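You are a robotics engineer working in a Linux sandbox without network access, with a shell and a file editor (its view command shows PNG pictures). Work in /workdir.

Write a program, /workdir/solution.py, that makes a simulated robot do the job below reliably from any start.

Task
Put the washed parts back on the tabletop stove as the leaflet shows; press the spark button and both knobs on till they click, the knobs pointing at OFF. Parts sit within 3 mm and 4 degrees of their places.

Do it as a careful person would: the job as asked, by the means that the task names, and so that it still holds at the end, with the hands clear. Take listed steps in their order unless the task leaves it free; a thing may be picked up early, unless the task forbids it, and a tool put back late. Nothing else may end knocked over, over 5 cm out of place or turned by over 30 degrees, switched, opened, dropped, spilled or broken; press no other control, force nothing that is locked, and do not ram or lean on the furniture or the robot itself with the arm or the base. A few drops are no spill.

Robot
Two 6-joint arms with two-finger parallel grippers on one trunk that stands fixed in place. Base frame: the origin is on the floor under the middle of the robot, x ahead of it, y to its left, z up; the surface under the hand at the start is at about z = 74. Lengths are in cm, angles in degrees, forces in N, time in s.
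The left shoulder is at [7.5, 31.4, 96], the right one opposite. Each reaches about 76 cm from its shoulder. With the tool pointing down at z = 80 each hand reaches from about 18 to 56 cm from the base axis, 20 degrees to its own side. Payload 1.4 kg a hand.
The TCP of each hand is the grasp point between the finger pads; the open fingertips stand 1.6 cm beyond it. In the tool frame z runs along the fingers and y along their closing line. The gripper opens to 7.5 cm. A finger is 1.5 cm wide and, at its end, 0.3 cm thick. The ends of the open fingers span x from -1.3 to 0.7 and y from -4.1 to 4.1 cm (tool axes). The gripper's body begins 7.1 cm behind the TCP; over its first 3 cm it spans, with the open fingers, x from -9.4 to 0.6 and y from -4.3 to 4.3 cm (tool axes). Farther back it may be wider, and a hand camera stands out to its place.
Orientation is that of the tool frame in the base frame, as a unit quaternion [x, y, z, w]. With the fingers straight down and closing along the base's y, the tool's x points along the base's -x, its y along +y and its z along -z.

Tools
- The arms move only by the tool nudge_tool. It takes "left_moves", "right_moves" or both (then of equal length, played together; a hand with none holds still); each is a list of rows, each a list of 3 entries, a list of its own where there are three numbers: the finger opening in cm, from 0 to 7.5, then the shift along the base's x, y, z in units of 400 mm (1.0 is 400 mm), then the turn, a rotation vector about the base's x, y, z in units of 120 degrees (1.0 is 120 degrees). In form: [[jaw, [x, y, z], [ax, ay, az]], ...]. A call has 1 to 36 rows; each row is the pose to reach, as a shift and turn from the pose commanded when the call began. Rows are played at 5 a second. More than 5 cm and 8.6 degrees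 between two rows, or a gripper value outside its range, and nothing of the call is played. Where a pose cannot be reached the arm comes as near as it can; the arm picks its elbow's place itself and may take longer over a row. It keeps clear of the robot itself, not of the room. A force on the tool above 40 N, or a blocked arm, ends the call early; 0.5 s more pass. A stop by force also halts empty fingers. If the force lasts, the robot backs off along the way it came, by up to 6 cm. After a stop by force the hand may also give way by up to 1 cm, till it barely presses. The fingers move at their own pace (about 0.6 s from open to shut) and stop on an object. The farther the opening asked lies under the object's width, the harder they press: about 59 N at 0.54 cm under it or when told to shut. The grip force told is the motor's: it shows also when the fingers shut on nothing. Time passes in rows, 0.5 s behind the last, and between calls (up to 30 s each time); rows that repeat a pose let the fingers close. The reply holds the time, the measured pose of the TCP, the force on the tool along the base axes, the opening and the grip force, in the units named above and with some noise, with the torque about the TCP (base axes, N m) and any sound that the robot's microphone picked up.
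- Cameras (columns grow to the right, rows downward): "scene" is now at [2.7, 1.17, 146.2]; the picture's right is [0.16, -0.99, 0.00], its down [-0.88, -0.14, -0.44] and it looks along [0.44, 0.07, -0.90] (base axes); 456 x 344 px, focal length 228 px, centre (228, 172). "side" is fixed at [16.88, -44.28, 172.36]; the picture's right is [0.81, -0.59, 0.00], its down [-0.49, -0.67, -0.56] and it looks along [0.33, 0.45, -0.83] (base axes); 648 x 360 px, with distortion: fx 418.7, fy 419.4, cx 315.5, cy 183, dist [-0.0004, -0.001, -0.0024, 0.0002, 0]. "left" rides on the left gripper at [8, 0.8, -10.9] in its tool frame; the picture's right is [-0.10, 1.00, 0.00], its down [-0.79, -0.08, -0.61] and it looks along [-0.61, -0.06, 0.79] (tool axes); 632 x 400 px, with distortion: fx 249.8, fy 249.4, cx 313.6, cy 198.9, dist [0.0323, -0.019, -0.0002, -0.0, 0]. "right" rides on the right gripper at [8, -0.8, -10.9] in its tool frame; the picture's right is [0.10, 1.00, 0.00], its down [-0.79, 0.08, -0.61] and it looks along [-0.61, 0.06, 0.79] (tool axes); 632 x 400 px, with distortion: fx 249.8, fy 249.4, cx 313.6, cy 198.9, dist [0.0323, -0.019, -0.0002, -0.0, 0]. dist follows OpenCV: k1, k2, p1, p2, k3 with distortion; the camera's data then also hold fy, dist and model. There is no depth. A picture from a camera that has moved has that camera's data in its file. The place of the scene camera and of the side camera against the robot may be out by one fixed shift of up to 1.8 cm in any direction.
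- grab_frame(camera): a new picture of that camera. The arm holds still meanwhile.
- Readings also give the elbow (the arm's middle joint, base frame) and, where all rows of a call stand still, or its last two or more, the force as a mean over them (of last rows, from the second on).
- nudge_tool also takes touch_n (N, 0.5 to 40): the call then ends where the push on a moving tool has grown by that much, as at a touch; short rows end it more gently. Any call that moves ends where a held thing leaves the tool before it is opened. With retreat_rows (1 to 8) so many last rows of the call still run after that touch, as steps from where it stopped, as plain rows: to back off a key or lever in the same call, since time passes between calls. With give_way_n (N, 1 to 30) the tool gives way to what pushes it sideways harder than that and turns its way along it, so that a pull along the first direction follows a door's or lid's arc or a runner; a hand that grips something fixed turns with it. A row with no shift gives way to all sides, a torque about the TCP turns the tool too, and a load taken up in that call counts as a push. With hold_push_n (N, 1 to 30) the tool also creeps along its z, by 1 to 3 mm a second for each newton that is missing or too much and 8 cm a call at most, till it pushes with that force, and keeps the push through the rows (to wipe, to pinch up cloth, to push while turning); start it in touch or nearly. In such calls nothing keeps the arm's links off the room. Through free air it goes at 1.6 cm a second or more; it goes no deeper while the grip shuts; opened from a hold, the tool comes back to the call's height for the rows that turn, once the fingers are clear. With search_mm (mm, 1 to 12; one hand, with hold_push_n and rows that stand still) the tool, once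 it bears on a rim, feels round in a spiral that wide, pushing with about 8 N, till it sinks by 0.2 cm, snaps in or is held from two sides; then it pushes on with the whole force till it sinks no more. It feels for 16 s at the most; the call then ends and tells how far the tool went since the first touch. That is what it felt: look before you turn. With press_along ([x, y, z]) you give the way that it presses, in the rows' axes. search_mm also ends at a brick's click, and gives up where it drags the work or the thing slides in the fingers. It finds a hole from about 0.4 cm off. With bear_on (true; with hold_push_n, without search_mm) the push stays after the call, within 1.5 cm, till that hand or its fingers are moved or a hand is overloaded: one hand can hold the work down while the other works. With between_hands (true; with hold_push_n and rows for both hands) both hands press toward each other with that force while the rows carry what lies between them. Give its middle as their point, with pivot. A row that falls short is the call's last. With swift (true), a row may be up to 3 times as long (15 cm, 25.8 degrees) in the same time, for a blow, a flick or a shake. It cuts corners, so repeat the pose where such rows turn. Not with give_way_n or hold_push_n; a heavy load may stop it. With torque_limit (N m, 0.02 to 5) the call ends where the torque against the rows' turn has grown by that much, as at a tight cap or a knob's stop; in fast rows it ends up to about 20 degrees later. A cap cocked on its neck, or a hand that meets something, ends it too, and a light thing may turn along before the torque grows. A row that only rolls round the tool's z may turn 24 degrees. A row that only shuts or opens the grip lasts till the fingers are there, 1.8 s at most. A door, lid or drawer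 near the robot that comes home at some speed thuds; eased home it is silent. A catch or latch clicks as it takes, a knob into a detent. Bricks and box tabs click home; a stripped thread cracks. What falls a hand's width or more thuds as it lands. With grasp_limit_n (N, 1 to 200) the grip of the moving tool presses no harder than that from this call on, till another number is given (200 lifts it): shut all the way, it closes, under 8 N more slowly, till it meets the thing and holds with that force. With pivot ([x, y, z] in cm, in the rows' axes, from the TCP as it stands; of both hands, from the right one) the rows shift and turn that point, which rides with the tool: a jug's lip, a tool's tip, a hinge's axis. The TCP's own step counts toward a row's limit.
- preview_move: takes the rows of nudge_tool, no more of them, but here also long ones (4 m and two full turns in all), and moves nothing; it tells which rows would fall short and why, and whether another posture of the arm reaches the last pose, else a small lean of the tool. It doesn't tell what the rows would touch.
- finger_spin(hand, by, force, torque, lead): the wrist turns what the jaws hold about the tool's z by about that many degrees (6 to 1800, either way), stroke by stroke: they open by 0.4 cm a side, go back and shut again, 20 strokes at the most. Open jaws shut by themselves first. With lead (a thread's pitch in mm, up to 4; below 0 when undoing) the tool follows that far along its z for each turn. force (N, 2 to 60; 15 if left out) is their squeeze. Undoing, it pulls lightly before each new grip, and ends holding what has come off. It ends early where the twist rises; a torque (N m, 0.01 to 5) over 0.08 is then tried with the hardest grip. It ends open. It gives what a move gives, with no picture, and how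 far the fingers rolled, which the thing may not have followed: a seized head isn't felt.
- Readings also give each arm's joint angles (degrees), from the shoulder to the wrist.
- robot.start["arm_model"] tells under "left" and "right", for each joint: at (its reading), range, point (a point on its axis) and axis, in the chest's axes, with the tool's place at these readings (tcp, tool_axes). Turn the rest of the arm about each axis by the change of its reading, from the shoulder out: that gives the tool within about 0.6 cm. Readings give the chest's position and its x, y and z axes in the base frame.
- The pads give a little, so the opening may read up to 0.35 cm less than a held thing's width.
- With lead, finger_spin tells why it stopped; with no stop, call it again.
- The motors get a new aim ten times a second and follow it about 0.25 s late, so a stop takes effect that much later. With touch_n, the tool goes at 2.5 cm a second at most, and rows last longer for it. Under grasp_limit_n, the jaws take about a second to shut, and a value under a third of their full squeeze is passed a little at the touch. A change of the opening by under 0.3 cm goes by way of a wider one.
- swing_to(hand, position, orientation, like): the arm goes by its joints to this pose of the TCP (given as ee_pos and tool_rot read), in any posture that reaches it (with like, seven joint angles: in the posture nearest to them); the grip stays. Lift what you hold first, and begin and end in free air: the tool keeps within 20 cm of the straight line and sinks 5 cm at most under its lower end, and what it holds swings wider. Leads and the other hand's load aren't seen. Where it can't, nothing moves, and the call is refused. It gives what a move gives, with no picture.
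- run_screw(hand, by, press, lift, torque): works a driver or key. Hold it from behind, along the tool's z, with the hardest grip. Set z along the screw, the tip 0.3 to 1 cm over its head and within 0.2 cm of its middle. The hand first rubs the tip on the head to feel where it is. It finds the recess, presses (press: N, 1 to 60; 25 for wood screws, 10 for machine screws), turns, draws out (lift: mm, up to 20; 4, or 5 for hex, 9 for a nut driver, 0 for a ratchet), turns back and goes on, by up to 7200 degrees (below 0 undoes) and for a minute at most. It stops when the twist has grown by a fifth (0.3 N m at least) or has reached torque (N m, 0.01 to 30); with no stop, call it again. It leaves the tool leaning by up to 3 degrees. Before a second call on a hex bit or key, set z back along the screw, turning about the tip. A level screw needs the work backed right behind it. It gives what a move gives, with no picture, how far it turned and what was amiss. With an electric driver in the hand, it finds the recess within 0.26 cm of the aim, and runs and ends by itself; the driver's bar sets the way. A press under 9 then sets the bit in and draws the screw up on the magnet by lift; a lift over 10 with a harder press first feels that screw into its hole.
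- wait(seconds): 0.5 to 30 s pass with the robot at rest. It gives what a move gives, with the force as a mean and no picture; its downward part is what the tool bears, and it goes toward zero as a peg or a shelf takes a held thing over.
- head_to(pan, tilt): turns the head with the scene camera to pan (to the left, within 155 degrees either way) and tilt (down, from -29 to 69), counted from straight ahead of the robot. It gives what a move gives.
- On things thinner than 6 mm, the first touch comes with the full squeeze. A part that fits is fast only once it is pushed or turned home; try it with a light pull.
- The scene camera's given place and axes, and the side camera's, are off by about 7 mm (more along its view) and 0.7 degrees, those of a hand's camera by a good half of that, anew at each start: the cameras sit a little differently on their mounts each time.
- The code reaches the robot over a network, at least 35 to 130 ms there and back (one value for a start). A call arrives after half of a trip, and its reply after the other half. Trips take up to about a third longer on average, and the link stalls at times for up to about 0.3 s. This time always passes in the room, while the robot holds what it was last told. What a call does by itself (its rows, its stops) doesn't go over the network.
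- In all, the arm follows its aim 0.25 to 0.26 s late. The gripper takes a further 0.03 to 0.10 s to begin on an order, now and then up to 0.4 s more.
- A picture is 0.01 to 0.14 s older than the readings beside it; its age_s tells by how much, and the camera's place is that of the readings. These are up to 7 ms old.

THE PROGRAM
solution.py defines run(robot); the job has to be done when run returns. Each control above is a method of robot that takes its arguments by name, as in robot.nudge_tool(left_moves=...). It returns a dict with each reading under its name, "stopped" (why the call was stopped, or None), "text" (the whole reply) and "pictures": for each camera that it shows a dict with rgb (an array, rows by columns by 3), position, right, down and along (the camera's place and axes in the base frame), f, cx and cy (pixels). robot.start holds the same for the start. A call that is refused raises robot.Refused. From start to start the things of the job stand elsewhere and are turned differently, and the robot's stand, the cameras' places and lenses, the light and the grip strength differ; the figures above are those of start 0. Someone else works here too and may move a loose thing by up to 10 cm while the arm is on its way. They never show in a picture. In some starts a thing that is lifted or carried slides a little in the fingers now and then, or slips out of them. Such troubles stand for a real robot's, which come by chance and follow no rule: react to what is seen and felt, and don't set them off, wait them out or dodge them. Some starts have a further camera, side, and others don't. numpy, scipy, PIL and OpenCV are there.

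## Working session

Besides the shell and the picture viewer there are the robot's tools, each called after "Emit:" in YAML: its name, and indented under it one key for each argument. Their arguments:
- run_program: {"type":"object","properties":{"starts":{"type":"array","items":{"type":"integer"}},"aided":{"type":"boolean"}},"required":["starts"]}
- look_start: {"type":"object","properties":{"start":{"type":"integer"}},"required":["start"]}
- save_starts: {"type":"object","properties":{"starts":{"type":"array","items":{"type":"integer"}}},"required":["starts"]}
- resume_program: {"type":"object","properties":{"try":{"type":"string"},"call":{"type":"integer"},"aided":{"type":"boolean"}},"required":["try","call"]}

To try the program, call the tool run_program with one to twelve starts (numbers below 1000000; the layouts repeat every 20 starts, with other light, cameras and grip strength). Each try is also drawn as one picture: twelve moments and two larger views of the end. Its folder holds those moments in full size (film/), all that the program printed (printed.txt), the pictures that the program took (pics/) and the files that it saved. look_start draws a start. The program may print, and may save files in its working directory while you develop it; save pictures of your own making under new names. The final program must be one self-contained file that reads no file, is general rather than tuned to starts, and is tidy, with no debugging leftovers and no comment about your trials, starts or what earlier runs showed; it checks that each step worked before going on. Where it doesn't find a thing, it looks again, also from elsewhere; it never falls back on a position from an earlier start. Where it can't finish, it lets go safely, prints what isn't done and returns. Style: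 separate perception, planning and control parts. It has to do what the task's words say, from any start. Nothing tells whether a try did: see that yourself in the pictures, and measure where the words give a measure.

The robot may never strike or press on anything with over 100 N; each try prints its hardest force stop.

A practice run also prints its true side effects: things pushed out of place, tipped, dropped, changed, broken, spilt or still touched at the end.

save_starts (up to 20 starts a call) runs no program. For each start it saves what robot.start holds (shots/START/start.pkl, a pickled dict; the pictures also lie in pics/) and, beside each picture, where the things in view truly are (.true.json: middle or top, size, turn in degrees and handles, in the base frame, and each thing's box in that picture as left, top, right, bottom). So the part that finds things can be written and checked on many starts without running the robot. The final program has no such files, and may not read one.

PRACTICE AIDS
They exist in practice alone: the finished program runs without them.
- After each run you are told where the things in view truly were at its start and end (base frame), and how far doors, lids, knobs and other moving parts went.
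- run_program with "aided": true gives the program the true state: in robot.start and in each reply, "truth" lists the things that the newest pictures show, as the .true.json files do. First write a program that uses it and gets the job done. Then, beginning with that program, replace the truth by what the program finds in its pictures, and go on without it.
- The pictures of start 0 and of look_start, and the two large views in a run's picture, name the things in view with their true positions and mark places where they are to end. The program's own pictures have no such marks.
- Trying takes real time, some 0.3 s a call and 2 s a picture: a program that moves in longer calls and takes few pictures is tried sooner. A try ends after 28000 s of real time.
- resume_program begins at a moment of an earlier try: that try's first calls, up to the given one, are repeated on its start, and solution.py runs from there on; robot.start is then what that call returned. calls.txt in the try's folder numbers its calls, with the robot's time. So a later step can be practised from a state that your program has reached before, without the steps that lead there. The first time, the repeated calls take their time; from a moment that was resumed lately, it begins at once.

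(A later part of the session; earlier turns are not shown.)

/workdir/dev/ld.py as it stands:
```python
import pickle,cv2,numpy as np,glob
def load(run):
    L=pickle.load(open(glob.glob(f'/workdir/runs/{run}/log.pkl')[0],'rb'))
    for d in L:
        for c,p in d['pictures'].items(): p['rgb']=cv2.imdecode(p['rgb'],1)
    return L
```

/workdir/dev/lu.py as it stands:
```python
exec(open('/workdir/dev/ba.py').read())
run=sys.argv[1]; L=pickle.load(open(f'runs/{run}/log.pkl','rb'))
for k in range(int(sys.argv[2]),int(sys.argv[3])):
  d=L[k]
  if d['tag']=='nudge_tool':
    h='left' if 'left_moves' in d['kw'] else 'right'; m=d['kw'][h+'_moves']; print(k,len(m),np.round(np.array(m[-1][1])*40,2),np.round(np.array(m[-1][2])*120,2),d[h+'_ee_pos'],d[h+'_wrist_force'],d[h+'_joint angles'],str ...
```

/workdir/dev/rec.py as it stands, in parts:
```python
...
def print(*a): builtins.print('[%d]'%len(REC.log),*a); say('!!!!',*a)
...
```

```bash
cd /workdir && cat src/f1_scene.py src/f2_search.py
```

```text
# ======================================================================================
# Perception: where the things and the hands are
# ======================================================================================

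class Mishap(Exception):
    """A step did not go as planned."""


class Slip(Mishap):
    """The held part has left the fingers."""


class Doubt(Mishap):
    """A part may not be what it was taken for."""

    def __init__(self, part, message):
        super().__init__(message)
        self.part = part


class NotFound(Mishap):
    """A part has been looked for all over, in vain."""


class StoveLost(Mishap):
    """A picture does not show the stove where it should."""


@dataclass(eq=False)
class Part:
    kind: Kind
    pose: np.ndarray
    covariance: np.ndarray
    merit: float = 1.0     # of the sighting that told what it is
    checked: bool = False  # by a second look
    place: Place = None    # once it is seen to sit there


class Scene:
    """The things on the table, as far as they have been seen."""

    def __init__(self):
        self.stove, self.leaflets, self.boards, self.parts = None, [], [], []
        self.approached = None    # the place to which a part is on its way

    def landmarks(self, but=None):
        return [(STOVE, self.stove)] + [(p.kind.shape, p.pose) for p in self.parts if p.place and p is not but]

    def things(self, *but):
        return [(STOVE, self.stove)] + [(p.kind.shape, p.pose) for p in self.parts if p not in but]

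    def fixtures(self):
        return [(STOVE, self.stove)] + [(LEAFLET, T) for T in self.leaflets] + [(BOARD, T) for T in self.boards]

    def obstacles(self, *but):
        return self.fixtures() + self.things(*but)[1:]

    def goal(self, place):
        return self.stove @ place.local

    def entry(self, place):
        """Where a part must go in: a support follows its pan, which has some play."""
        goal = self.goal(place)
        for part in self.parts if place.kind is SUPPORT else ():
            if part.place and part.kind is PAN and gap_between(part.pose, goal) < 1:
                return shifted(goal, level(part.pose - goal))
        return goal

    def open_places(self):
        return [place for place in PLACES if not any(p.place is place for p in self.parts)]

    def covered(self, place):
        """Whether a later part sits over this place."""
        return any(gap_between(later.local, place.local) < 1 and later not in self.open_places()
                   for later in PLACES[PLACES.index(place) + 1:])

    def move_stove(self, motion):
        self.stove = motion @ self.stove
        for part in self.parts:
            if part.place:
                part.pose = motion @ part.pose

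    def loose(self, kind):
        return [p for p in self.parts if p.kind is kind and not p.place]

    def missing(self):
        return [kind for kind in KINDS
                if sum(p.kind is kind for p in self.parts) < sum(place.kind is kind for place in PLACES)]

    def admit(self, new):
        """Take in a sighted part, unless better sightings leave no room for it."""
        def clash(part):
            small, large = sorted([part.kind.radius, new.kind.radius])
            may_bear_it = wanted and part.place and part.kind is not new.kind
            return gap_between(part.pose, new.pose) < large < 2.7 * small and not may_bear_it

        wanted = new.kind in self.missing()
        rivals = [p for p in self.parts if clash(p)]
        if not wanted and not any(p.kind is new.kind for p in rivals):
            rivals.append(min(self.parts, key=lambda p: (p.kind is not new.kind, bool(p.place), p.merit)))
        if all(p.merit < new.merit and not p.place for p in rivals):
            self.parts = [p for p in self.parts if p not in rivals] + [new]

    def resting(self, kind, point):
        """The pose and its covariance of a part that stands on what lies under this point."""
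        def outside(T, half):
            return (np.abs(carry(inverse(T), point)[:2]) - half).max()

        off_board = min([outside(T, BOARD_HALF) for T in self.boards], default=0.0)
        if outside(self.stove, STOVE_HALF) < 0:
            height, lean, rise = STOVE_TOP, 8.0, 0.6
        elif -0.7 < off_board < kind.radius + 0.7:
            height, lean, rise = (TABLE + BOARD_TOP) / 2, min(20 / kind.radius, 9.0), 0.3
        else:
            height, lean, rise = BOARD_TOP if off_board < 0 else TABLE, 0.7, 0.2
        return upright(*point[:2], height), kind.doubt(lean, (0.4, 0.4, rise))

    def track(self, part, view, doubt, upset, fresh):
        """Update a part from a picture; False if it isn't there.

        `doubt` is added to the part's covariance, or the greater `upset` if that fits the picture far better.
        A part that was seen just before (`fresh`) is less readily taken to be upset or gone.
        """
        bodies, others = [(part.kind.shape, pose())], self.things(part)
        lead, least = (0.3, 0.45) if fresh else (0.12, 0.53)
        fit = search_pose(view, bodies, part.pose, part.covariance + doubt, others)
        if fit.support + lead < 0.97:
            wide = search_pose(view, bodies, part.pose, part.covariance + upset, others)
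            fit = wide if wide.support > fit.support + lead else fit
        if fit.support < least or fit.seen < 20:
            return False
        spin = 0 if part.kind.period else yaw_of(inverse(part.pose) @ fit.pose)
        part.pose, part.covariance = fit.pose @ upright(0, 0, 0, -spin), fit.covariance
        return True


class Hand:
    """What is known of one hand: where it is, how its camera sits and what it holds."""

    SLIDE = (4, 11, 4), (0.7, 0.25, 0.7)    # turn and shift of a part that slides, in the tool's axes

    def __init__(self, name, reply, picture):
        self.name, self.error = name, ArmError(name)
        self.note(reply)
        self.lens = View(picture)
        self.stated_mount = inverse(self.error.reading) @ self.lens.stated
        self.mount, self.mount_doubt = self.stated_mount, np.diag(spread(0.4, 0.4) ** 2)
        self.aim, self.jaw = self.error.reading, FULL_OPENING    # where the last order would bring it on average
        self.part, self.hold = None, None    # the part in its fingers, and its pose in the tool's frame
        self.sees_stove = False              # in its newest picture
        self.balked = []                     # poses at which it has lately failed

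    @property
    def tool(self):
        return self.error.true_pose()

    def note(self, reply):
        rotation = Rotation.from_quat(reply[f'{self.name}_tool_rot']).as_matrix()
        self.error.follow(pose(rotation, reply[f'{self.name}_ee_pos']))
        self.width = reply[f'{self.name}_grip_width']

    def calibrate(self, picture):
        """Find how the camera sits from where it shows the empty fingers."""
        view = View(picture)
        view.camera = self.mount
        fit = search_pose(view, [(finger_outline(self.name, self.width), pose())], pose(), self.mount_doubt)
        if fit.support > 0.6:
            self.mount = inverse(fit.pose) @ self.mount
            self.mount_doubt = fit.covariance + np.diag(spread(0.05, 0.02) ** 2)
        return fit.support > 0.6

    def view(self, picture):
        view = View(picture)
        self.error.follow(view.stated @ inverse(self.stated_mount))
        view.camera = self.tool @ self.mount
        view.screens = [(gripper_shape(self.name, self.width), inverse(self.mount))]
        return view

    def window(self, points):
        """Which points (camera frame) are well inside the picture and clear of the open gripper."""
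        rays = grid(np.arange(-80, 81), np.arange(-80, 81), [50.0])
        free = self.lens.inside(self.lens.pixels(rays))
        free &= ~gripper_shape(self.name, FULL_OPENING).blocks(carry(self.mount, rays), self.mount[:3, 3])
        free = cv2.erode(free.reshape(161, 161).astype(np.uint8), np.ones((7, 7)))
        cells = np.clip(50 * points[..., :2] / np.maximum(points[..., 2:], 1e-3) + 80.5, 0, 160).astype(int)
        return free[cells[..., 0], cells[..., 1]]

    def locate(self, view, scene):
        """Correct the hand's pose by what the picture shows of the stove; False if it doesn't show it."""
        tool, held = self.tool, [(self.part.kind.shape, self.tool @ self.hold)] if self.part else []
        frame = pose(position=tool[:3, 3])
        bodies = [(shape, inverse(frame) @ T) for shape, T in scene.landmarks(self.part)]
        fit = search_pose(view, bodies, frame, self.error.uncertainty(), held)
        plain = fit.seen > 1200
        if plain and fit.support < 0.6:
            self.error.allow_for_flex()
            fit = search_pose(view, bodies, frame, self.error.uncertainty(), held)
        if fit.support < (0.57 if plain else 0.73) or fit.seen < 100:
            return False
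        self.error.learn(frame @ inverse(fit.pose) @ tool, fit.information)
        view.camera = self.tool @ self.mount
        return True

    def looseness(self, hold, turn_deg, shift_cm):
        """The covariance of a held part's pose if it turns and slides this much between the pads."""
        axes = self.tool[:3, :3]
        effect = np.kron(np.eye(2), axes)
        effect[3:, :3] = np.cross(axes.T, axes @ hold[:3, 3]).T
        return effect @ np.diag(spread(turn_deg, shift_cm) ** 2) @ effect.T

    def measure_hold(self, view, scene, turn_deg, shift_cm, fresh):
        """Update the held part's pose from a picture; False if it isn't seen in the fingers."""
        part, carried = self.part, self.tool @ self.hold
        axes = np.kron(np.eye(2), carried[:3, :3] @ part.pose[:3, :3].T)
        part.pose, part.covariance = carried, axes @ part.covariance @ axes.T
        doubt, upset = self.looseness(self.hold, turn_deg, shift_cm), self.looseness(self.hold, *self.SLIDE)
        found = scene.track(part, view, doubt, upset, fresh) or self.find_swung(view, scene)
        self.hold = inverse(self.tool) @ part.pose
        return found

    def find_swung(self, view, scene):
        """Look for the held part where it hangs if it has swung far round between the pads."""
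        part, pads = self.part, pose(position=(0, 0, 0.8))
        holds = [pads @ pose(turn(1, swing)) @ inverse(pads) @ self.hold for swing in (-55, -28, 28, 55)]
        fits = [search_pose(view, [(part.kind.shape, pose())], self.tool @ hold, self.looseness(hold, *self.SLIDE),
                            scene.things(part)) for hold in holds]
        for fit in sorted(fits, key=lambda fit: -fit.support):
            if fit.support > 0.7 and fit.seen > 60:
                part.pose, part.covariance = fit.pose, fit.covariance
                return True
        return False


# ======================================================================================
# Perception: finding things whose place is not known
# ======================================================================================

def scan(view, shape, T, offsets, others=(), count=48):
    """How well the picture bears out the shape at T when it is shifted by each of the offsets."""
    outline = outline_of(view, [(shape, pose())], T, others, count)
    if outline is None:
        return np.zeros(len(offsets))
    points, normal, tone = outline
    to_camera = inverse(view.camera)
    seen = carry(to_camera @ T, points) + (offsets @ to_camera[:3, :3].T)[:, None]
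    return view.agreement(view.pixels(seen.astype(np.float32)), normal, tone).mean(1)


def find_large(view, shape, guess, half, sigma, others=()):
    """Fit a large thing that stands within `half` (x, y) of the guess, turned by up to 24 degrees."""
    offsets = grid(*(steps(-h, h, 1.0) for h in half), [0.0])
    trials = [pose(turn(2, yaw) @ guess[:3, :3], guess[:3, 3]) for yaw in range(-24, 25, 3)]
    scores = np.array([scan(view, shape, T, offsets, others, 100) for T in trials])
    i, j = np.unravel_index(scores.argmax(), scores.shape)
    return search_pose(view, [(shape, pose())], shifted(trials[i], offsets[j]), sigma, others)


def find_stove(view):
    """The stove's pose from the head's picture, whose camera is corrected to see it level."""
    fit = find_large(view, STOVE, upright(45, 5, STOVE_TOP), (22, 35), spread((0.7, 0.7, 2), 1.2))
    if fit.support < 0.6:
        return None
    stove = upright(*fit.pose[:2, 3], STOVE_TOP, yaw_of(fit.pose))
    view.camera = stove @ inverse(fit.pose) @ view.camera
    return stove


def find_boards(view, stove):
    """The draining boards on either side of the stove."""
    green, sigma = view.greenness(), spread((0.3, 0.3, 2), (1, 1, 0.2))
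    fits = [find_large(green, BOARD, stove @ upright(0, side * 35, BOARD_TOP - STOVE_TOP), (10, 10), sigma,
                       [(STOVE, stove)]) for side in (1, -1)]
    return [upright(*fit.pose[:2, 3], BOARD_TOP, yaw_of(fit.pose)) for fit in fits if fit.support > 0.45]


def find_leaflets(view, stove):
    """The leaflet, which leans back on its stand behind the stove."""
    guess = stove @ upright(27, 0, TABLE - STOVE_TOP) @ pose(turn(1, -58)) @ upright(15, 0, 0)
    fit = find_large(view, LEAFLET, guess, (10, 14), spread((0.5, 2, 2), (1, 1, 0.5)), [(STOVE, stove)])
    return [fit.pose] if fit.support > 0.6 else []


class Coverage:
    """Tiles on the table and on the stove's top, and how much each of them needs a look."""

    TILE = STOVE_HALF / [2, 3]

    def __init__(self, stove):
        local = grid(np.arange(-3, 7) + 0.5, np.arange(-10, 10) + 0.5) * self.TILE
        on_stove = (np.abs(local) < STOVE_HALF).all(1)
        self.tiles = carry(stove, np.c_[local, np.where(on_stove, 0, (TABLE + BOARD_TOP) / 2 - STOVE_TOP)])
        beside = (np.abs(local[:, 1]) > 10) & (np.abs(local[:, 1]) < 52) & (local[:, 0] < 27)
        self.need = np.where(beside & ~on_stove, 1.0, 0.2)
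        self.cameras = []    # of the looks so far

    def expect(self, points, radius):
        """Something may have come to lie within the radius of one of these points."""
        distance = np.linalg.norm(self.tiles[:, None, :2] - np.reshape(points, (-1, 3))[:, :2], axis=2).min(1)
        self.need = np.maximum(self.need, 0.1 + 2 / (1 + (distance / radius) ** 4))
        self.cameras = []

    def note(self, camera, quality):
        self.need *= 1 - 0.85 * quality
        self.cameras.append(camera)


def has_colour(view, kind, T, others):
    paint = kind.paint
    face = view.colour(carry(T, circle(*paint.face)), others)
    if not all(low <= ratio <= high for ratio, (low, high) in zip(face[1:] / face[:-1], paint.colour)):
        return False
    return not face.mean() > paint.shade * view.colour(carry(T, circle(kind.radius + 1.2, 0)), others).mean()


def has_spot(view, kind, T, others):
    paint = kind.paint
    if paint.contrast is None:
        return True
    spot, face = (view.colour(carry(T, points), others).mean() for points in ([paint.spot], circle(*paint.face)))
    return paint.contrast[0] < spot / face < paint.contrast[1]


def candidates(view, kind, tiles):
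    """The points on these tiles where the picture suggests the outline of a part of this kind."""
    offsets = grid(*(steps(-side / 2, side / 2, 0.4) for side in Coverage.TILE), [0.0])
    scores = np.concatenate([scan(view, kind.foot or kind.shape, pose(position=tile), offsets) for tile in tiles])
    points = (tiles[:, None] + offsets).reshape(-1, 3)
    for _ in range(15):
        best = scores.argmax()
        if scores[best] < 0.45:
            break
        yield points[best]
        scores[np.linalg.norm(points - points[best], axis=1) < kind.radius] = 0


def guesses(view, scene, kind, tiles):
    """Poses, with their covariances, at which a part of this kind may stand."""
    eye = view.camera[:3, 3]
    for point in candidates(view, kind, tiles):
        guess, covariance = scene.resting(kind, point)
        guess[:3, 3] = eye + (point - eye) * (guess[2, 3] - eye[2]) / (point[2] - eye[2])
        yield guess, covariance
    if scene.approached and scene.approached.kind is kind and kind in scene.missing():
        guess, covariance = raised(scene.goal(scene.approached), 0.4), kind.doubt(10, (1.0, 1.0, 0.5))
        yield search_pose(view, [(kind.shape, pose())], guess, covariance, scene.landmarks()).pose, covariance


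def fit_parts(view, kind, guess, covariance, others):
    """The parts of this kind, however turned, that the picture may show near the guess."""
    if not has_colour(view, kind, guess, others):
        return
    if kind.period:
        offsets, covariance[2, 2] = grid(*[steps(-0.5, 0.5, 0.17)] * 2, [0.0]), np.radians(9) ** 2
        trials = [guess @ upright(0, 0, 0, yaw) for yaw in np.arange(0, kind.period, 6 if kind.radius > 4 else 10)]
        guess = max(trials, key=lambda T: scan(view, kind.shape, T, offsets, count=100).max())
    elif not has_spot(view, kind, guess, others):
        return
    for yaw in range(0, kind.period or 1, 180):
        fit = search_pose(view, [(kind.shape, pose())], guess @ upright(0, 0, 0, yaw), covariance, others, tries=1)
        if fit.support > 0.64 and fit.seen > 25 and all(test(view, kind, fit.pose, others)
                                                        for test in (has_colour, has_spot)):
            edges = kind.shape.facing(carry(inverse(fit.pose), view.camera[:3, 3]))
            shown = view.open_to(carry(inverse(view.camera) @ fit.pose, edges.points),
                                 [(shape, inverse(view.camera) @ T) for shape, T in others]).mean()
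            if shown > 0.55:
                yield Part(kind, fit.pose, fit.covariance, fit.support * shown * (fit.seen / kind.radius) ** 0.1)


def has_gone(view, part, others):
    """Whether the picture plainly shows the spot where a loose part was, but not the part."""
    to_camera = inverse(view.camera)
    around = carry(to_camera @ part.pose, circle(part.kind.radius + 0.5, 0.5))
    if (np.linalg.norm(around, axis=1).max() > 40
            or not view.open_to(around, [(shape, to_camera @ T) for shape, T in others]).all()):
        return False
    offsets = grid(*[steps(-1.0, 1.0, 0.2)] * 2, [0.0])
    scores = scan(view, part.kind.foot or part.kind.shape, part.pose, offsets, others)
    return scores.max() < 0.4 or not has_colour(view, part.kind, shifted(part.pose, offsets[scores.argmax()]), others)


def find_parts(view, scene, kinds, tiles):
    """Add to the scene the parts of these kinds that the picture shows on the tiles."""
    others = scene.landmarks() + [(LEAFLET, T) for T in scene.leaflets]
    for kind in kinds:
        for guess, covariance in guesses(view, scene, kind, tiles):
            for part in fit_parts(view, kind, guess, covariance, others):
                scene.admit(part)
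```

```bash
cd /workdir && python dev/lu.py 021_start50 194 226
```

```text
194 1 [-0.03  0.03  0.  ] [-0.07  0.04  0.05] [70.91, -12.07, 75.43] [-1.1, 0.0, 0.1] [16.3, 83.9, 0.0, 27.7, 22.8, 94.1, 2.4] None
195 3 [0. 0. 0.] [0. 0. 0.] [71.18, -11.93, 75.7] [1.8, 1.0, 0.0] [16.4, 84.8, 0.0, 25.5, 23.5, 94.2, 2.4] None
196 3 [0.19 0.06 2.65] [ 0.07 -0.4  -0.02] [70.84, -11.97, 77.65] [3.1, 0.5, -1.0] [16.4, 83.8, 0.0, 22.5, 28.7, 94.1, 2.4] None
198 13 [-17.5    9.72  10.26] [ 0.54  0.25 18.93] [53.79, -6.83, 87.04] [-1.3, -12.0, -0.8] [29.4, 35.7, 0.0, 90.6, 12.5, 100.3, -3.9] None
199 3 [ 0.16 -3.    1.19] [-7.06 -0.33 -3.57] [53.5, -5.35, 89.2] [0.0, 0.5, -1.1] [29.7, 34.1, 0.0, 88.2, 15.7, 96.5, -3.2] None
200 1 [-0.19  0.97  0.61] [2.28 0.49 1.42] [53.41, -4.45, 89.85] [-1.0, -0.5, -1.6] [29.9, 33.7, 0.0, 87.6, 15.7, 94.5, -2.4] None
201 8 [-11.09  -2.43  -5.78] [ 7.48  1.82 30.41] [42.4, -6.81, 84.36] [-0.6, -1.1, -0.2] [25.2, 20.7, 0.0, 123.0, -4.6, 64.9, -23.3] None
203 1 [0.27 0.7  0.13] [-2.12 -1.11 -0.39] [42.7, -6.05, 84.49] [1.3, 1.3, -0.9] [27.1, 21.1, 0.0, 121.6, -3.9, 67.9, -23.4] None
205 6 [-0.02 -0.21 -2.22] [-0.32 -0.04 -0.23] [42.56, -6.29, 82.25] [0.4, -0.1, 0.0] [26.9, 24.1, 0.0, 123.5, -8.6, 68.0, -23.5] None
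206 3 [0. 0. 0.] [0. 0. 0.] [42.52, -6.2, 82.22] [-1.4, -0.8, -0.4] [27.0, 24.1, 0.0, 123.5, -8.7, 68.1, -23.5] None
207 5 [-0.02  0.14  5.55] [0.34 0.17 0.33] [42.66, -6.19, 87.85] [1.7, 0.4, 0.7] [26.8, 16.6, 0.0, 118.6, 3.6, 67.6, -23.4] None
209 20 [-16.82 -41.29  11.11] [-24.56  43.75 -52.59] [25.7, -47.18, 98.93] [-0.3, 0.4, -0.1] [-34.9, 7.1, 0.0, 95.3, 79.9, 90.5, -37.2] None
210 20 [ 15.53 -43.69  -9.07] [ -8.   -25.1  -35.25] [39.25, 3.91, 90.09] [-0.2, 0.6, -1.1] [38.2, 22.3, 0.0, 96.7, 36.7, 91.0, 2.8] None
211 4 [ 3.22 -8.9  -1.79] [-3.35 -3.81 -7.22] [42.68, -4.9, 88.22] [-2.5, 2.0, -0.6] [43.5, 37.5, 0.0, 79.1, 34.0, 90.1, 1.5] None
213 2 [-0.25 -0.4  -3.05] [ 0.18 -0.05 -0.31] [42.53, -5.28, 85.28] [1.3, 0.7, 0.3] [43.9, 39.7, 0.0, 82.4, 28.4, 90.1, 1.5] None
215 6 [-0.07 -0.06 -2.55] [ 0.16 -0.17 -0.07] [42.52, -5.37, 82.73] [0.5, -1.2, -0.6] [44.2, 41.8, 0.0, 84.9, 23.7, 90.6, 1.6] None
217 1 [-0.02  0.04  0.04] [ 0.03  0.11 -0.05] [42.47, -5.44, 82.69] [-0.6, 1.3, 0.4] [44.2, 41.9, 0.0, 84.9, 23.7, 90.5, 1.6] None
218 3 [0. 0. 0.] [0. 0. 0.] [42.44, -5.47, 82.72] [1.1, -0.6, 0.6] [44.3, 41.7, 0.0, 85.2, 23.4, 90.5, 1.6] None
219 2 [ 0.01 -0.03  2.51] [-0.18 -0.16  0.07] [42.44, -5.32, 84.98] [-0.1, 1.1, -1.8] [44.1, 40.0, 0.0, 82.5, 28.2, 90.5, 1.5] None
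221 6 [11.57  4.19  3.76] [ 0.54  0.11 12.54] [53.87, -1.31, 88.8] [-4.2, 2.4, -1.4] [33.4, 57.7, 0.0, 41.8, 51.7, 91.6, 2.8] None
223 1 [ 0.03 -0.11  0.6 ] [ 0.17  0.11 -0.16] [54.02, -1.33, 89.38] [-3.5, 2.3, -1.0] [33.3, 58.8, 0.0, 38.3, 54.1, 91.5, 2.7] None
224 20 [-24.09  39.3    7.5 ] [ 7.37 23.58 24.53] [30.03, 37.76, 96.93] [0.6, -0.2, -0.8] [-15.5, 0.8, 0.0, 105.6, 69.4, 88.3, -20.6] None
225 5 [-5.95  9.72  2.01] [0.05 6.14 6.16] [24.13, 47.59, 99.11] [-1.4, -0.8, -1.7] [-37.8, 4.4, 0.0, 97.8, 79.3, 90.5, -37.1] None
```

```bash
cd /workdir && cat dev/rec.py | head -120; cat src/d_arm.py; cat runs/021_start50/printed.txt | head -40
```

```text
import pickle,time,traceback,builtins
OUT=open('dev.txt','w',buffering=1)
def say(*a): builtins.print(*a,file=OUT)
def print(*a): builtins.print('[%d]'%len(REC.log),*a); say('!!!!',*a)
class Rec:
    def __init__(s,r):
        s.r=r; s.start=r.start; s.Refused=r.Refused; s.log=[]; s.seen=None; s.add('start',{},r.start)
    def add(s,name,kw,rep):
        d=dict(rep); d['tag']=name; d['kw']=kw
        d['pictures']={c:{k:(cv2.imencode('.png',v)[1] if k=='rgb' else v) for k,v in p.items()} for c,p in (rep.get('pictures') or {}).items()}
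        s.log.append(d); s.last=rep; s.t=rep.get('t',getattr(s,'t',0))
        if name=='grab_frame': s.seen=rep.get('truth')
        if name=='nudge_tool':
            h='left' if 'left_moves' in kw else 'right'; g={k:v for k,v in kw.items() if 'moves' not in k}
            if g or rep['stopped'] or rep.get('heard'): say('   call',len(s.log)-1,h,g,'F',rep[h+'_wrist_force'],'w',rep[h+'_grip_width'],'stopped:',str(rep['stopped'])[:75],'heard',rep.get('heard'))
    def __getattr__(s,name):
        def f(**kw):
            t=time.time(); rep=getattr(s.r,name)(**kw); s.add(name,kw,rep); s.log[-1]['wall']=(t,time.time(),time.process_time()); return rep
        return f
    def save(s): pickle.dump(s.log,open('log.pkl','wb'))
def fmt(d): return '[%4.1f %4.1f %4.1f |%5.2f %5.2f %5.2f]'%(*np.degrees(d[:3]),*d[3:])
def spy(cls,name,show):
    f=getattr(cls,name) if cls else globals()[name]
    def g(*a,**k):
        st=show(*a,**k); next(st); r=f(*a,**k)
        try: st.send(r)
        except StopIteration: pass
        return r
    if cls: setattr(cls,name,g)
    else: globals()[name]=g
_search=search_pose; FITS=[]
def search_pose(*a,**k):
    FITS.append(_search(*a,**k)); del FITS[:-3]; return FITS[-1]
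def tru(part):
    c=[t for t in (REC.seen or []) if t['name']==part.kind.name]
    if not c: return ''
    t=min(c,key=lambda t:np.linalg.norm(np.array(t['centre'])-part.pose[:3,3])); return 'TRUE %s y%s t%s z%s'%(t['centre'][:2],t['yaw'],t['tilt'],t['foot_top_z'][0])
def _loc(hand,view,scene,*a,**k):
    t=hand.tool; r=yield; f=FITS[-1]
    REC.log[-1]['note']=dict(hand=hand.name,camera=view.camera,mount=hand.mount,width=hand.width,stove=scene.stove,boards=scene.boards,leaflets=scene.leaflets,fits=[],things=[(p.kind.name,p.pose,bool(p.place)) for p in scene.parts],tool=hand.tool,hold=hand.hold if hand.part else None)
    say('   pic %d t%.0f %s loc %.2f/%d'%(len(REC.log)-1,REC.t,hand.name[0],f.support,f.seen),fmt(displacement(hand.tool,t)),'' if r else 'DISAGREE' if f.seen>300 else 'no stove')
def _trk(scene,part,view,*a,**k):
    t=part.pose; c=part.covariance; FITS.clear(); r=yield; f,g=FITS[0],FITS[-1]
    REC.log[-1].get('note',{}).get('fits',[]).append((part.kind.name,t,c,a,part.pose,f.support,g.support,g.pose))
    say('     trk %s %.2f,%.2f/%d'%(part.kind.name[-9:],f.support,g.support,f.seen),fmt(displacement(part.pose,t)),'at %.2f %.2f %.2f l%.1f y%.1f'%(*part.pose[:3,3],lean_of(part.pose),yaw_of(part.pose)),tru(part),'' if r else 'NOT THERE')
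def _cal(hand,picture):
    t=hand.mount; r=yield
    say('   calib',hand.name,'sup %.2f'%FITS[-1].support,fmt(displacement(hand.mount,t)))
def _adm(scene,p):
    yield
    if p in scene.parts: say('     admit %s m%.2f at %.1f %.1f %.1f l%.0f'%(p.kind.name,p.merit,*p.pose[:3,3],lean_of(p.pose)),tru(p))
def _plan(scene,hands,part,place):
    m=yield
    say('==',place.name,m.hand.name,'cost %.1f lean %.0f'%(m.cost,180-lean_of(m.pick)),'twist %.0f'%yaw_of(m.turn),'from',part.pose[:3,3].round(1),'direct' if m.place else m.goal[:3,3].round(1))
def _drag(scene,hands,part):
    m=yield
    T=m.goal@m.grip; say('== RAKE',m.hand.name,m.stroke.round(1),'cost %.1f tilt %.0f lean %.0f pick %.0f slack %.2f'%(m.cost,lean_of(m.goal),180-lean_of(T),180-lean_of(m.pick),Posture(m.hand.name,m.hand.error.reading_for(T)).slack))
def _swung(hand,view,scene):
    r=yield
    say('     SWUNG?',r,[round(f.support,2) for f in FITS])
def _trav(d,hand,end):
    yield
    if stride(hand.tool,end)>0.9: say('   travel miss',fmt(displacement(hand.tool,end)),'slack %.2f'%Posture(hand.name,hand.error.reading).slack)
def _mis(part,goal):
    r=yield
    say('     misfit %.2f %.2f %.1f'%r)
def _lose(s,part,pts,r):
    say('   LOSE',part.kind.name,part.pose[:3,3].round(1),r); yield
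def _jaw(s,hand,o):
    yield
    say('   jaws',o,'->',hand.width)
spy(None,'plan_rake',_drag); spy(Hand,'find_swung',_swung); spy(Driver,'travel',_trav); spy(Hand,'locate',_loc); spy(Scene,'track',_trk); spy(Hand,'calibrate',_cal); spy(Scene,'admit',_adm); spy(None,'plan_move',_plan); spy(None,'misfit',_mis); spy(Lookout,'lose',_lose); spy(Driver,'set_jaws',_jaw)
_run=run
def run(robot):
    global REC
    REC=Rec(robot)
    try: _run(REC)
    except Exception: print(traceback.format_exc()[-500:])
    finally: REC.save()
# ======================================================================================
# Model of an arm: its kinematics, and how far the hand truly is from its readings
# ======================================================================================

HANDS = ('left', 'right')
SHOULDER = {'left': np.array([6.0, 30.0, 96.0]), 'right': np.array([6.0, -30.0, 96.0])}
UPPER_ARM, FOREARM, FOREARM_BEND = 26.4, np.hypot(6.0, 24.5), np.arctan2(6.0, 24.5)
WRIST = np.array([-4.4, 0.0, -16.63])    # in the tool's frame
JOINT_RANGE = np.array([[-148, 148], [-88, 118], [2, 163], [-88, 88], [2, 178], [-118, 118]])
BASE_FRONT, BASE_TOP, CHEST_FRONT = 16.0, 86.5, 11.3    # the arm keeps its hand out of these
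HAND_CORNERS = np.array(box((-8.4, 0.7), (-6.4, 6.4), (-7.2,)) + box((0.7,), (-6.4, 6.4), (-5.3,))
                        + box((0.6,), (-4.0, 4.0), (1.6,)) + box((8.9,), (-2.4, 2.4), (-10.2,))
                        + box((10.2,), (-2.4, 2.4), (-12.0,)))


class Posture:
    """The joints that put the tool at a pose, or at each pose of an array."""

    def __init__(self, hand, T):
        x, z = T[..., :3, 0], T[..., :3, 2]
        wrist = T[..., :3, :3] @ WRIST + T[..., :3, 3]
        away = wrist - SHOULDER[hand]
        out = unit(away * [1, 1, 0])
        across = np.cross(UP, out)
        link = unit(z - dot(z, across)[..., None] * across)
        bend_axis = np.cross(across, link) * -1
        shoulder, knuckle = SHOULDER[hand] + 2.0 * out, wrist - 7.4 * link
        far, high = dot(knuckle - shoulder, out), (knuckle - shoulder)[..., 2]
        span = np.hypot(far, high)
        fold = np.arccos(np.clip((span ** 2 - UPPER_ARM ** 2 - FOREARM ** 2) / (2 * UPPER_ARM * FOREARM), -1, 1))
        lift = np.arctan2(far, high) - np.arctan2(FOREARM * np.sin(fold), UPPER_ARM + FOREARM * np.cos(fold))
        pitch = np.arctan2(dot(link, out), link[..., 2]) % (2 * np.pi)
        elbow = shoulder + UPPER_ARM * (np.sin(lift)[..., None] * out + np.cos(lift)[..., None] * UP)
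        self.T, self.out = T, out
        self.joints = np.degrees(np.stack([
            np.arctan2(out[..., 1], out[..., 0]), lift, fold + FOREARM_BEND,
            pitch - lift - fold - FOREARM_BEND, np.arccos(-dot(z, across)),
            np.arctan2(dot(x, np.cross(bend_axis, z)), -dot(x, bend_axis))], -1))
        self.slack = UPPER_ARM + FOREARM - span
        self.hinges = [(SHOULDER[hand], UP), (shoulder, across), (elbow, across), (knuckle, across),
                       (wrist, bend_axis), (wrist, z)]

    @cached_property
    def leeway(self):
        """Degrees to the nearest end of a joint's range; 1 cm to the robot's body counts as 3."""
        x, _, z = np.moveaxis(self.T[..., :3, :3] @ HAND_CORNERS.T + self.T[..., :3, 3:], -2, 0)
        to_body = np.minimum(np.maximum(x - BASE_FRONT, z - BASE_TOP), x - CHEST_FRONT).min(-1)
        to_ends = np.minimum(self.joints - JOINT_RANGE[:, 0], JOINT_RANGE[:, 1] - self.joints).min(-1)
        return np.minimum(to_ends, 3 * to_body)

    def possible(self, leeway, slack):
        return (self.leeway > leeway) & (self.slack > slack)


class ArmError:
    """A Kalman filter on what parts the true pose of a hand from its reading.

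    Its state holds, six numbers each: the joints' zero errors, the place of the arm, the place
    of the tool on the wrist, the joints' play, their sag, and a rest that fades as the hand moves.
    """

    REST = spread(0.12, 0.06)

    def __init__(self, hand):
        self.hand = hand
        self.state = np.r_[np.zeros(6), 0, -0.01, 0, 0, 0, 0, 0, 0.003, 0, 0.04, 0, -0.2,
                           -0.085, -0.025, 0, 0, -0.05, -0.01, 0, 0, 0, 0.06, 0.05, 0.07, np.zeros(6)]
        self.covariance = np.diag(np.r_[
            1.0, 1.0, 1.0, 3.0, 3.0, 3.0, spread((0.3, 0.2, 1.2), (1.4, 1.4, 0.4)), spread(0.15, 0.07),
            [0.03] * 6, 0, 0.005, 0.005, 0.04, 0.04, 0.04, self.REST] ** 2)
        self.play = np.zeros(6)
        self.reading = None

    def follow(self, reading):
        """Take note of the hand's newest reading."""
        if self.reading is not None:
            before, now = (Posture(self.hand, T).joints for T in (self.reading, reading))
            self.play = np.clip(self.play + (now - before) / 0.15, -1, 1)
            step = displacement(reading, self.reading)
            self.unsettle(np.linalg.norm(step[3:]) / 25 + np.linalg.norm(step[:3]))
        self.reading = reading

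    def unsettle(self, amount):
        keep = np.r_[np.ones(30), np.full(6, np.exp(-amount))]
        self.state = self.state * keep
        self.covariance = self.covariance * np.outer(keep, keep)
        self.covariance[30:, 30:] += np.diag((1 - keep[30:] ** 2) * self.REST ** 2)

    def allow_for_flex(self):
        """The arm bears on something and may be bent by it."""
        self.covariance[30:, 30:] += np.diag(spread(0.8, 0.35) ** 2)

    def design(self, T):
        """How each number of the state displaces a hand that reads T."""
        tcp, hinges = T[..., :3, 3], Posture(self.hand, T).hinges
        weight_at = 0.6 * hinges[-1][0] + 0.4 * tcp
        joints, moments = np.zeros(T.shape[:-2] + (6, 6)), np.zeros(T.shape[:-2] + (1, 6))
        for i, (point, axis) in enumerate(hinges):
            joints[..., :3, i], joints[..., 3:, i] = np.radians(axis), np.radians(np.cross(axis, tcp - point))
            moments[..., 0, i] = dot(np.cross(UP, weight_at - point), axis)
        rest, tool = np.eye(6) + 0 * joints, 0 * joints
        base = rest.copy()
        base[..., 3:, :3] = np.cross((tcp - [40, 5, 80])[..., None, :], np.eye(3))
        tool[..., :3, :3] = tool[..., 3:, 3:] = T[..., :3, :3]
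        return np.concatenate([joints, base, tool, joints * self.play, joints * moments, rest], -1)

    def true_pose(self):
        return displaced(self.reading, self.design(self.reading) @ self.state)

    def uncertainty(self):
        design = self.design(self.reading)
        return design @ self.covariance @ design.T

    def reading_for(self, T):
        reading = T
        for _ in range(3):
            reading = displaced(T, -self.design(reading) @ self.state)
        return reading

    def learn(self, found, information):
        """Take in a fit of the true pose that had true_pose() and uncertainty() as its prior."""
        design, before = self.design(self.reading), self.uncertainty()
        gain = self.covariance @ design.T @ np.linalg.inv(before)
        after = np.linalg.inv(np.linalg.inv(before) + information)
        self.state = self.state + gain @ (displacement(found, self.reading) - design @ self.state)
        self.covariance = self.covariance - gain @ (before - after) @ gain.T


[185] the small burner head is not where it was; trying again
[199] the right hand did not get through; trying again
[200] a move was refused: row 1 steps farther than a row can; nothing moved; trying again
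[223] the stove is not where it was; trying again
[231] the stove is not where it was; trying again
[254] the stove is not where it was; trying again
[262] the stove is not where it was; trying again
[314] the right small burner head does not sit right; trying again
[327] the stove is not where it was; trying again
[337] Not done: right small burner head, left large flame ring, right small flame ring, left large burner cap, right small burner cap, left pan support, right pan support, left stove knob, right stove knob, spark button.
```

```bash
cd /workdir && cat dev/lu.py dev/pic.py; ls runs/021_start50 runs/021_start50/film; python dev/pic.py 021_start50 197 202 204 208
```

```text
exec(open('/workdir/dev/ba.py').read())
run=sys.argv[1]; L=pickle.load(open(f'runs/{run}/log.pkl','rb'))
for k in range(int(sys.argv[2]),int(sys.argv[3])):
  d=L[k]
  if d['tag']=='nudge_tool':
    h='left' if 'left_moves' in d['kw'] else 'right'; m=d['kw'][h+'_moves']; print(k,len(m),np.round(np.array(m[-1][1])*40,2),np.round(np.array(m[-1][2])*120,2),d[h+'_ee_pos'],d[h+'_wrist_force'],d[h+'_joint angles'],str(d['stopped'])[:16])
import sys,pickle,cv2,numpy as np
run=sys.argv[1]; L=pickle.load(open(f'runs/{run}/log.pkl','rb'))
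ims=[]
for k in map(int,sys.argv[2:]):
    for c,p in L[k]['pictures'].items():
        im=cv2.imdecode(p['rgb'],1)[...,::-1].copy(); im=cv2.resize(im,(632,400)); cv2.putText(im,str(k),(5,20),0,0.7,(0,0,255),2); ims.append(im)
        print(k,c,np.round(p['position'],1),np.round(p['along'],2))
while len(ims)%2 and len(ims)>1: ims.append(ims[0]*0)
cv2.imwrite('v/a.png',np.vstack([np.hstack(ims[i:i+2]) for i in range(0,len(ims),2)]))
runs/021_start50:
calls.txt
dev.txt
film
film.png
log.pkl
pics
printed.txt
solution.py

runs/021_start50/film:
00_0s.png
01_28s.png
02_65s.png
03_98s.png
04_134s.png
05_175s.png
06_237s.png
07_326s.png
08_409s.png
09_478s.png
10_559s.png
11_654s.png
197 right [ 58.  -15.5  79.5] [ 0.96  0.26 -0.13]
202 right [ 36.3 -18.8  85.8] [ 0.46  0.88 -0.09]
204 right [ 36.5 -18.   86.2] [ 0.46  0.88 -0.11]
208 right [ 36.5 -18.1  89.6] [ 0.46  0.88 -0.11]
```

View /workdir/v/a.png

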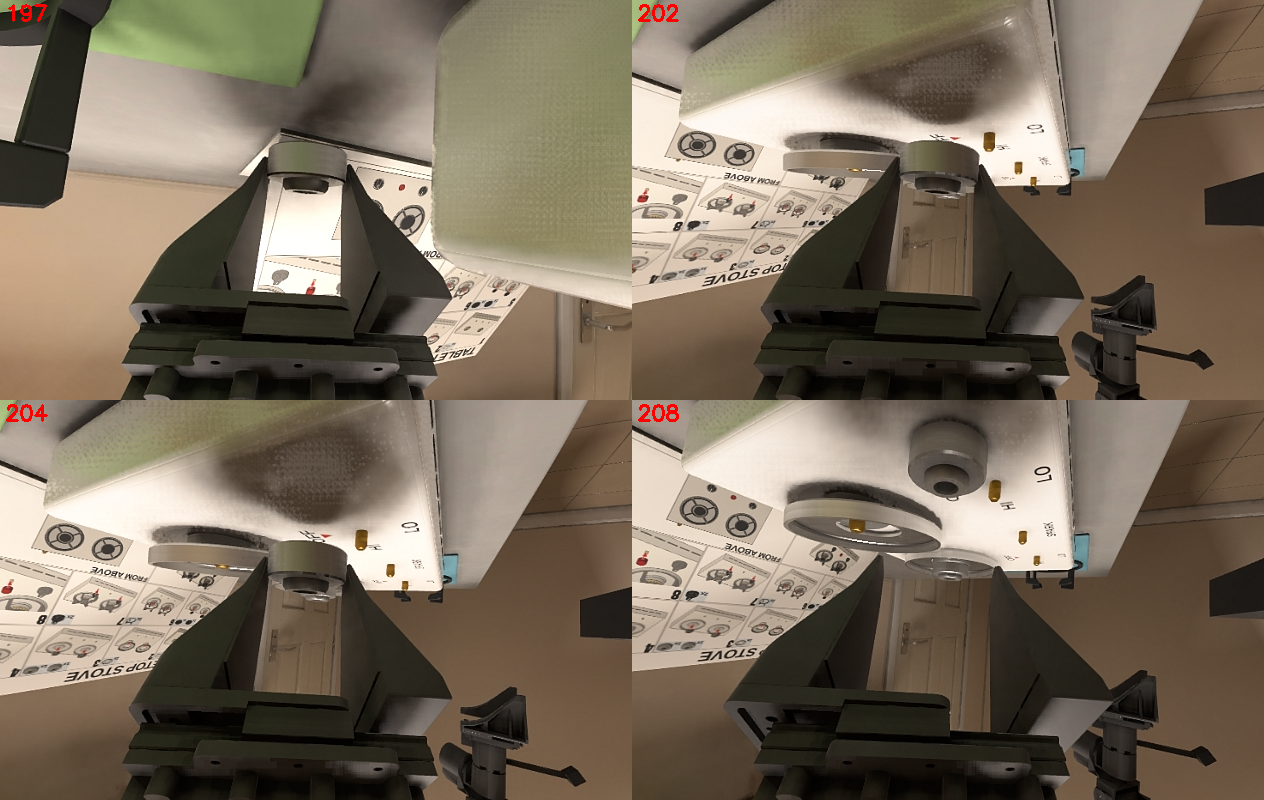

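```bash
cd /workdir && python - <<'E'
exec(open('/workdir/dev/ba.py').read())
L=pickle.load(open('runs/021_start50/log.pkl','rb'))
for k in (198,199): print(L[k]['text'][:900]); print()
for r in L[198]['kw']['right_moves']: print(np.round(np.array(r[1])*40,2),np.round(np.array(r[2])*120,1))
for k in range(150,235):
    if L[k].get('truth') and L[k]['tag']=='grab_frame':
        print(k,[(t['centre'],t['tilt']) for t in L[k]['truth'] if 'pan' in t['name'] and 'supp' not in t['name'] or 'stove'==t['name'] or 'tabletop' in t['name']])
print(L[197]['note']['stove'].round(2))
E
```

```text
t: 409.0
left_ee_pos: [24.02, 47.7, 99.03]
left_tool_rot: [-0.009, 1.0, -0.001, -0.013]
left_wrist_force: [0.7, 0.1, 0.3]
left_torque: [0.01, 0.03, 0.01]
left_grip_width: 7.44
left_grip_force: 0.0
left_joint angles: [-37.9, 4.1, 0.0, 98.2, 78.9, 90.8, -36.9]
left_elbow: [9.4, 32.35, 122.23]
right_ee_pos: [53.79, -6.83, 87.04]
right_tool_rot: [-0.238, 0.902, -0.005, 0.36]
right_wrist_force: [-1.3, -12.0, -0.8]
right_torque: [-0.28, -0.03, -0.15]
right_grip_width: 4.19
right_grip_force: 59.0
right_joint angles: [29.4, 35.7, 0.0, 90.6, 12.5, 100.3, -3.9]
right_elbow: [21.41, -21.58, 117.15]
right joints allow a turn about the tool's z of: [120.0, -120.0]
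chest position: [-0.0, -0.01, 95.99]
chest axes: [[1.0, 0.0, 0.0], [0.0, 1.0, 0.0003], [0.0, -0.0003, 1.0]]
head pan, tilt: [7.1, 60.1]

t: 410.2
left_ee_pos: [24.02, 47.7, 99.03]
left_tool_rot: [-0.009, 1.0, -0.001, -0.013]
left_wrist_force: [-0.4, 0.4, -0.1]
left_torque: [0.02, 0.01, -0.03]
left_grip_width: 7.44
left_grip_force: 0.1
left_joint angles: [-37.9, 4.1, 0.0, 98.2, 78.9, 90.8, -36.9]
left_elbow: [9.4, 32.35, 122.23]
right_ee_pos: [53.5, -5.35, 89.2]
right_tool_rot: [-0.244, 0.899, 0.031, 0.361]
right_wrist_force: [0.0, 0.5, -1.1]
right_torque: [0.0, 0.0, -0.02]
right_grip_width: 4.19
right_grip_force: 58.8
right_joint angles: [29.7, 34.1, 0.0, 88.2, 15.7, 96.5, -3.2]
right_elbow: [20.52, -21.62, 117.78]
right joints allow a turn about the tool's z of: [120.0, -110.0]
chest position: [-0.0, 0.01, 95.99]
chest axes: [[1.0, 0.0, 0.0], [0.0, 1.0, 0.0], [0.0, 0.0, 1.0]]
head pan, tilt: [7.1, 60.1]

[-0.29 -0.08  0.78] [-0.1  0.8  0. ]
[-0.28 -0.09  2.07] [-0.1  0.8  0. ]
[-0.28 -0.09  2.07] [-0.1  0.8  0. ]
[-2.27  1.05  2.07] [-0.   0.7  2.2]
[-4.09  2.09  2.56] [0.  0.6 4.2]
[-5.21  2.72  4.43] [0.1 0.6 5.4]
[-6.92  3.7   5.18] [0.1 0.6 7.3]
[-8.48  4.58  6.34] [0.2 0.5 9. ]
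[-10.37   5.66   6.57] [ 0.3  0.5 11.1]
[-12.28   6.75   6.98] [ 0.3  0.4 13.2]
[-14.02   7.74   8.07] [ 0.4  0.4 15.1]
[-15.76   8.73   9.17] [ 0.5  0.3 17. ]
[-17.5    9.72  10.26] [ 0.5  0.2 18.9]
151 [([50.7, 8.0, 78.3], 0), ([54.1, 17.6, 81.3], 0), ([53.9, -1.6, 81.3], 0)]
153 [([50.7, 8.0, 78.3], 0), ([54.1, 17.6, 81.3], 0), ([53.9, -1.6, 81.3], 0)]
155 [([50.7, 8.0, 78.3], 0), ([54.1, 17.6, 81.3], 0), ([53.9, -1.6, 81.3], 0)]
158 [([50.7, 8.0, 78.3], 0), ([54.1, 17.6, 81.3], 0), ([53.9, -1.6, 81.3], 0)]
161 [([50.7, 8.0, 78.3], 0), ([54.1, 17.6, 81.3], 0), ([53.9, -1.6, 81.3], 0)]
163 [([50.7, 8.0, 78.3], 0), ([54.1, 17.6, 81.3], 0), ([53.9, -1.6, 81.3], 0)]
165 [([50.7, 8.0, 78.3], 0), ([54.1, 17.6, 81.3], 0), ([53.9, -1.6, 81.3], 0)]
167 [([50.7, 8.0, 78.3], 0), ([54.1, 17.6, 81.3], 0), ([53.9, -1.6, 81.3], 0)]
170 [([50.7, 8.0, 78.3], 0), ([54.1, 17.6, 81.3], 0), ([53.9, -1.6, 81.3], 0)]
176 [([50.7, 8.0, 78.3], 0), ([54.1, 17.6, 81.3], 0), ([53.9, -1.6, 81.3], 0)]
180 [([50.7, 8.0, 78.3], 0), ([54.1, 17.6, 81.3], 0), ([53.9, -1.6, 81.3], 0)]
182 [([50.7, 8.0, 78.3], 0), ([54.1, 17.6, 81.3], 0), ([53.9, -1.6, 81.3], 0)]
184 [([50.7, 8.0, 78.3], 0), ([54.1, 17.6, 81.3], 0), ([53.9, -1.6, 81.3], 0)]
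187 [([50.7, 8.0, 78.3], 0), ([54.1, 17.6, 81.3], 0), ([53.9, -1.6, 81.3], 0)]
189 [([50.7, 8.0, 78.3], 0), ([54.1, 17.6, 81.3], 0), ([53.9, -1.6, 81.3], 0)]
191 [([50.7, 8.0, 78.3], 0), ([54.1, 17.6, 81.3], 0), ([53.9, -1.6, 81.3], 0)]
193 [([50.7, 8.0, 78.3], 0), ([54.1, 17.6, 81.3], 0), ([53.9, -1.6, 81.3], 0)]
197 [([50.7, 8.0, 78.3], 0), ([54.1, 17.6, 81.3], 0), ([53.9, -1.6, 81.3], 0)]
202 [([50.6, 8.0, 78.3], 0), ([54.1, 17.6, 81.3], 0), ([54.7, 0.8, 81.9], 5)]
204 [([50.6, 8.0, 78.3], 0), ([54.1, 17.6, 81.3], 0), ([54.7, 0.8, 81.9], 5)]
208 [([50.6, 8.0, 78.3], 0), ([54.1, 17.6, 81.3], 0), ([54.7, 0.8, 81.9], 5)]
212 [([50.6, 8.0, 78.3], 0), ([54.1, 17.6, 81.3], 0), ([54.7, 0.8, 81.9], 5)]
214 [([50.6, 8.0, 78.3], 0), ([54.1, 17.6, 81.3], 0), ([54.7, 0.8, 81.9], 5)]
216 [([50.6, 8.0, 78.3], 0), ([54.1, 17.6, 81.3], 0), ([54.7, 0.8, 81.9], 5)]
220 [([50.6, 8.0, 78.3], 0), ([54.1, 17.6, 81.3], 0), ([54.7, 0.8, 81.9], 5)]
222 [([50.6, 8.0, 78.3], 0), ([54.1, 17.6, 81.3], 0), ([54.7, 0.8, 81.9], 5)]
227 [([50.6, 8.0, 78.3], 0), ([54.1, 17.6, 81.3], 0), ([54.7, 0.8, 81.9], 5)]
230 [([50.6, 8.0, 78.3], 0), ([54.1, 17.6, 81.3], 0), ([54.7, 0.8, 81.9], 5)]
[[ 1.    0.02  0.   50.39]
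 [-0.02  1.    0.    7.54]
 [ 0.    0.    1.   80.6 ]
 [ 0.    0.    0.    1.  ]]
```

View /workdir/runs/021_start50/film/08_409s.png

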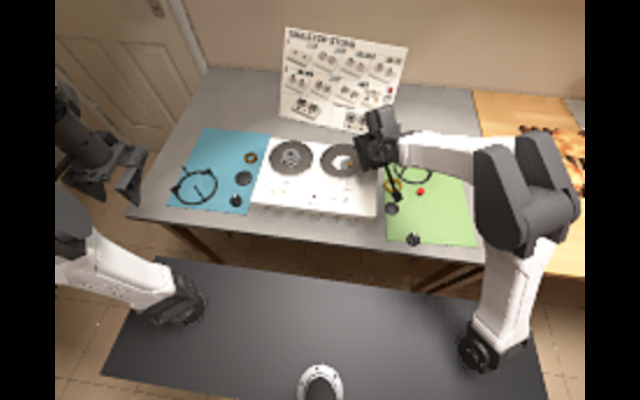

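```bash
cd /workdir && grep -n "def gripper_cloud" -B45 -A22 src/c_models.py
```

```text
10-
11-
12-def box(xs, ys, zs):
13-    return [(x, y, z) for x in xs for y in ys for z in zs]
14-
15-
16-def pointing(yaw, tilt=0.0):
17-    """Tool rotation: fingers down, camera behind them as seen along yaw, leaning on by tilt."""
18-    return turn(2, yaw) @ turn(1, 180.0 - tilt)
19-
20-
21-def gripper_shape(hand, opening):
22-    """The fingers' outline and the solids of the whole gripper, in the tool's frame."""
23-    shape = Shape(tone=-1, spacing=0.3)
24-    plate_side = 1 if hand == 'left' else -1
25-    for side in (1, -1):
26-        def at(*corners):
27-            return np.array(corners) * [1, side, 1] + [0, side * opening / 2, 0]
28-
29-        tip, knee, root, pad, heel, back, top = at(
30-            (0.615, 0.293, 1.6), (0.652, 0.753, -1.143), (0.65, 2.13, -4.4), (0.615, 0.0, 1.6),
31-            (-0.478, 0.0, 1.63), (-1.763, 0.0, 0.218), (-4.975, 0.215, -3.372))
32-        inner, front = [0, -side, 0], [1, 0, 0]
33-        shape.line(tip, knee, front, [-1, side, 0]).line(knee, root, front, [-1, side, 0])
34-        shape.line(pad, tip, front, UP, spacing=0.1).line(pad, heel, inner, UP, spacing=0.2)
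35-        shape.line(heel, back, inner, [-1, 0, 1]).line(back, top, inner, [-1, 0, 1])
36-        waist = [(0.64, 0.0, -1.13), (0.64, 0.75, -1.13), (-2.93, 0.08, -1.13), (-2.93, 0.75, -1.13)]
37-        end = [(0.61, 0.0, 1.6), (0.61, 0.28, 1.6), (-0.47, 0.0, 1.62), (-0.47, 0.28, 1.62),
38-               (-1.73, 0.0, 0.19), (-1.73, 0.5, 0.19)]
39-        base = [(0.66, 2.55, -5.3), (0.66, 2.6, -7.2), (0.66, 0.1, -7.2), (-8.4, 0.45, -7.2),
40-                (-8.4, 2.6, -7.2), (-6.7, 2.55, -5.3)]
41-        shape.solids += [Block(at(*end, *waist), 0.08), Block(at(*waist, *base), 0.12)]
42-        if side == plate_side:
43-            shape.solids.append(Block(at(*box((-9.4, 0.7), (-3.4, 2.8), (-8.4, -6.2)))))
44-    shape.solids.append(Block(box((-9.4, 0.7), (-4.5, 4.5), (-18.0, -7.0))))
45-    return shape
46-
47-
48-def finger_outline(hand, opening):
49-    shape = gripper_shape(hand, opening)
50-    shape.solids = []
51-    return shape
52-
53-
54-@lru_cache(None)
55:def gripper_cloud(hand, opening, spacing=1.0):
56-    """Points on the gripper and its camera, with the room that each of them should keep."""
57-    lens = pose(turn(1, -37.5), (8.0, 0.8 if hand == 'left' else -0.8, -10.9))
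58-    camera = Block(carry(lens, box((-1.1, 1.1), (-1.6, 1.6), (-2.2, 0.0))))
59-    stalk = Block(box((0.0, 8.0), (-0.4, 0.4), (-12.4, -11.6)))
60-    points = np.vstack([solid.surface(spacing) for solid in [*gripper_shape(hand, opening).solids, camera, stalk]])
61-    points = points[points[:, 2] > -14]
62-    return points, 0.12 + 0.035 * (1.6 - points[:, 2])
63-
64-
65-def stove_shape():
66-    shape = Shape(tone=-1)
67-    (half_x, half_y), seat = STOVE_HALF, 0.81
68-    for side, jet in ((1, 1.005), (-1, 0.703)):
69-        x, y = side * half_x, side * half_y
70-        shape.line([x, 1 - half_y, 0], [x, half_y - 1, 0], UP, [side, 0, 0], 0.89, 1.0, tone=1, crease=0)
71-        shape.line([1 - half_x, y, 0], [half_x - 1, y, 0], UP, [0, side, 0], 0.89, 1.0, tone=1, crease=0)
72-        y = side * SIDE_Y
73-        shape.lathe([(0, 0, 0), (3, 0, 1), (3, 0.46, 0), (2.79, seat, 0), (0, seat, 0)], (BURNER_X, y))
74-        shape.lathe([(0, seat, 0), (jet, seat, 1), (jet, 1.7, 0), (jet - 0.17, 2.07, 0), (0, 2.07, 0)],
75-                    (BURNER_X, y))
76-        shape.marks += [(-5.13, y + 0.085, 0.72, 1.9), (-6.183, y, 0.6, 0.9),    # OFF and its arrow
77-                        (-8.82, y + 3.426, 0.9, 1.2), (-11.879, y, 0.7, 1.4)]    # HI and LO
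```

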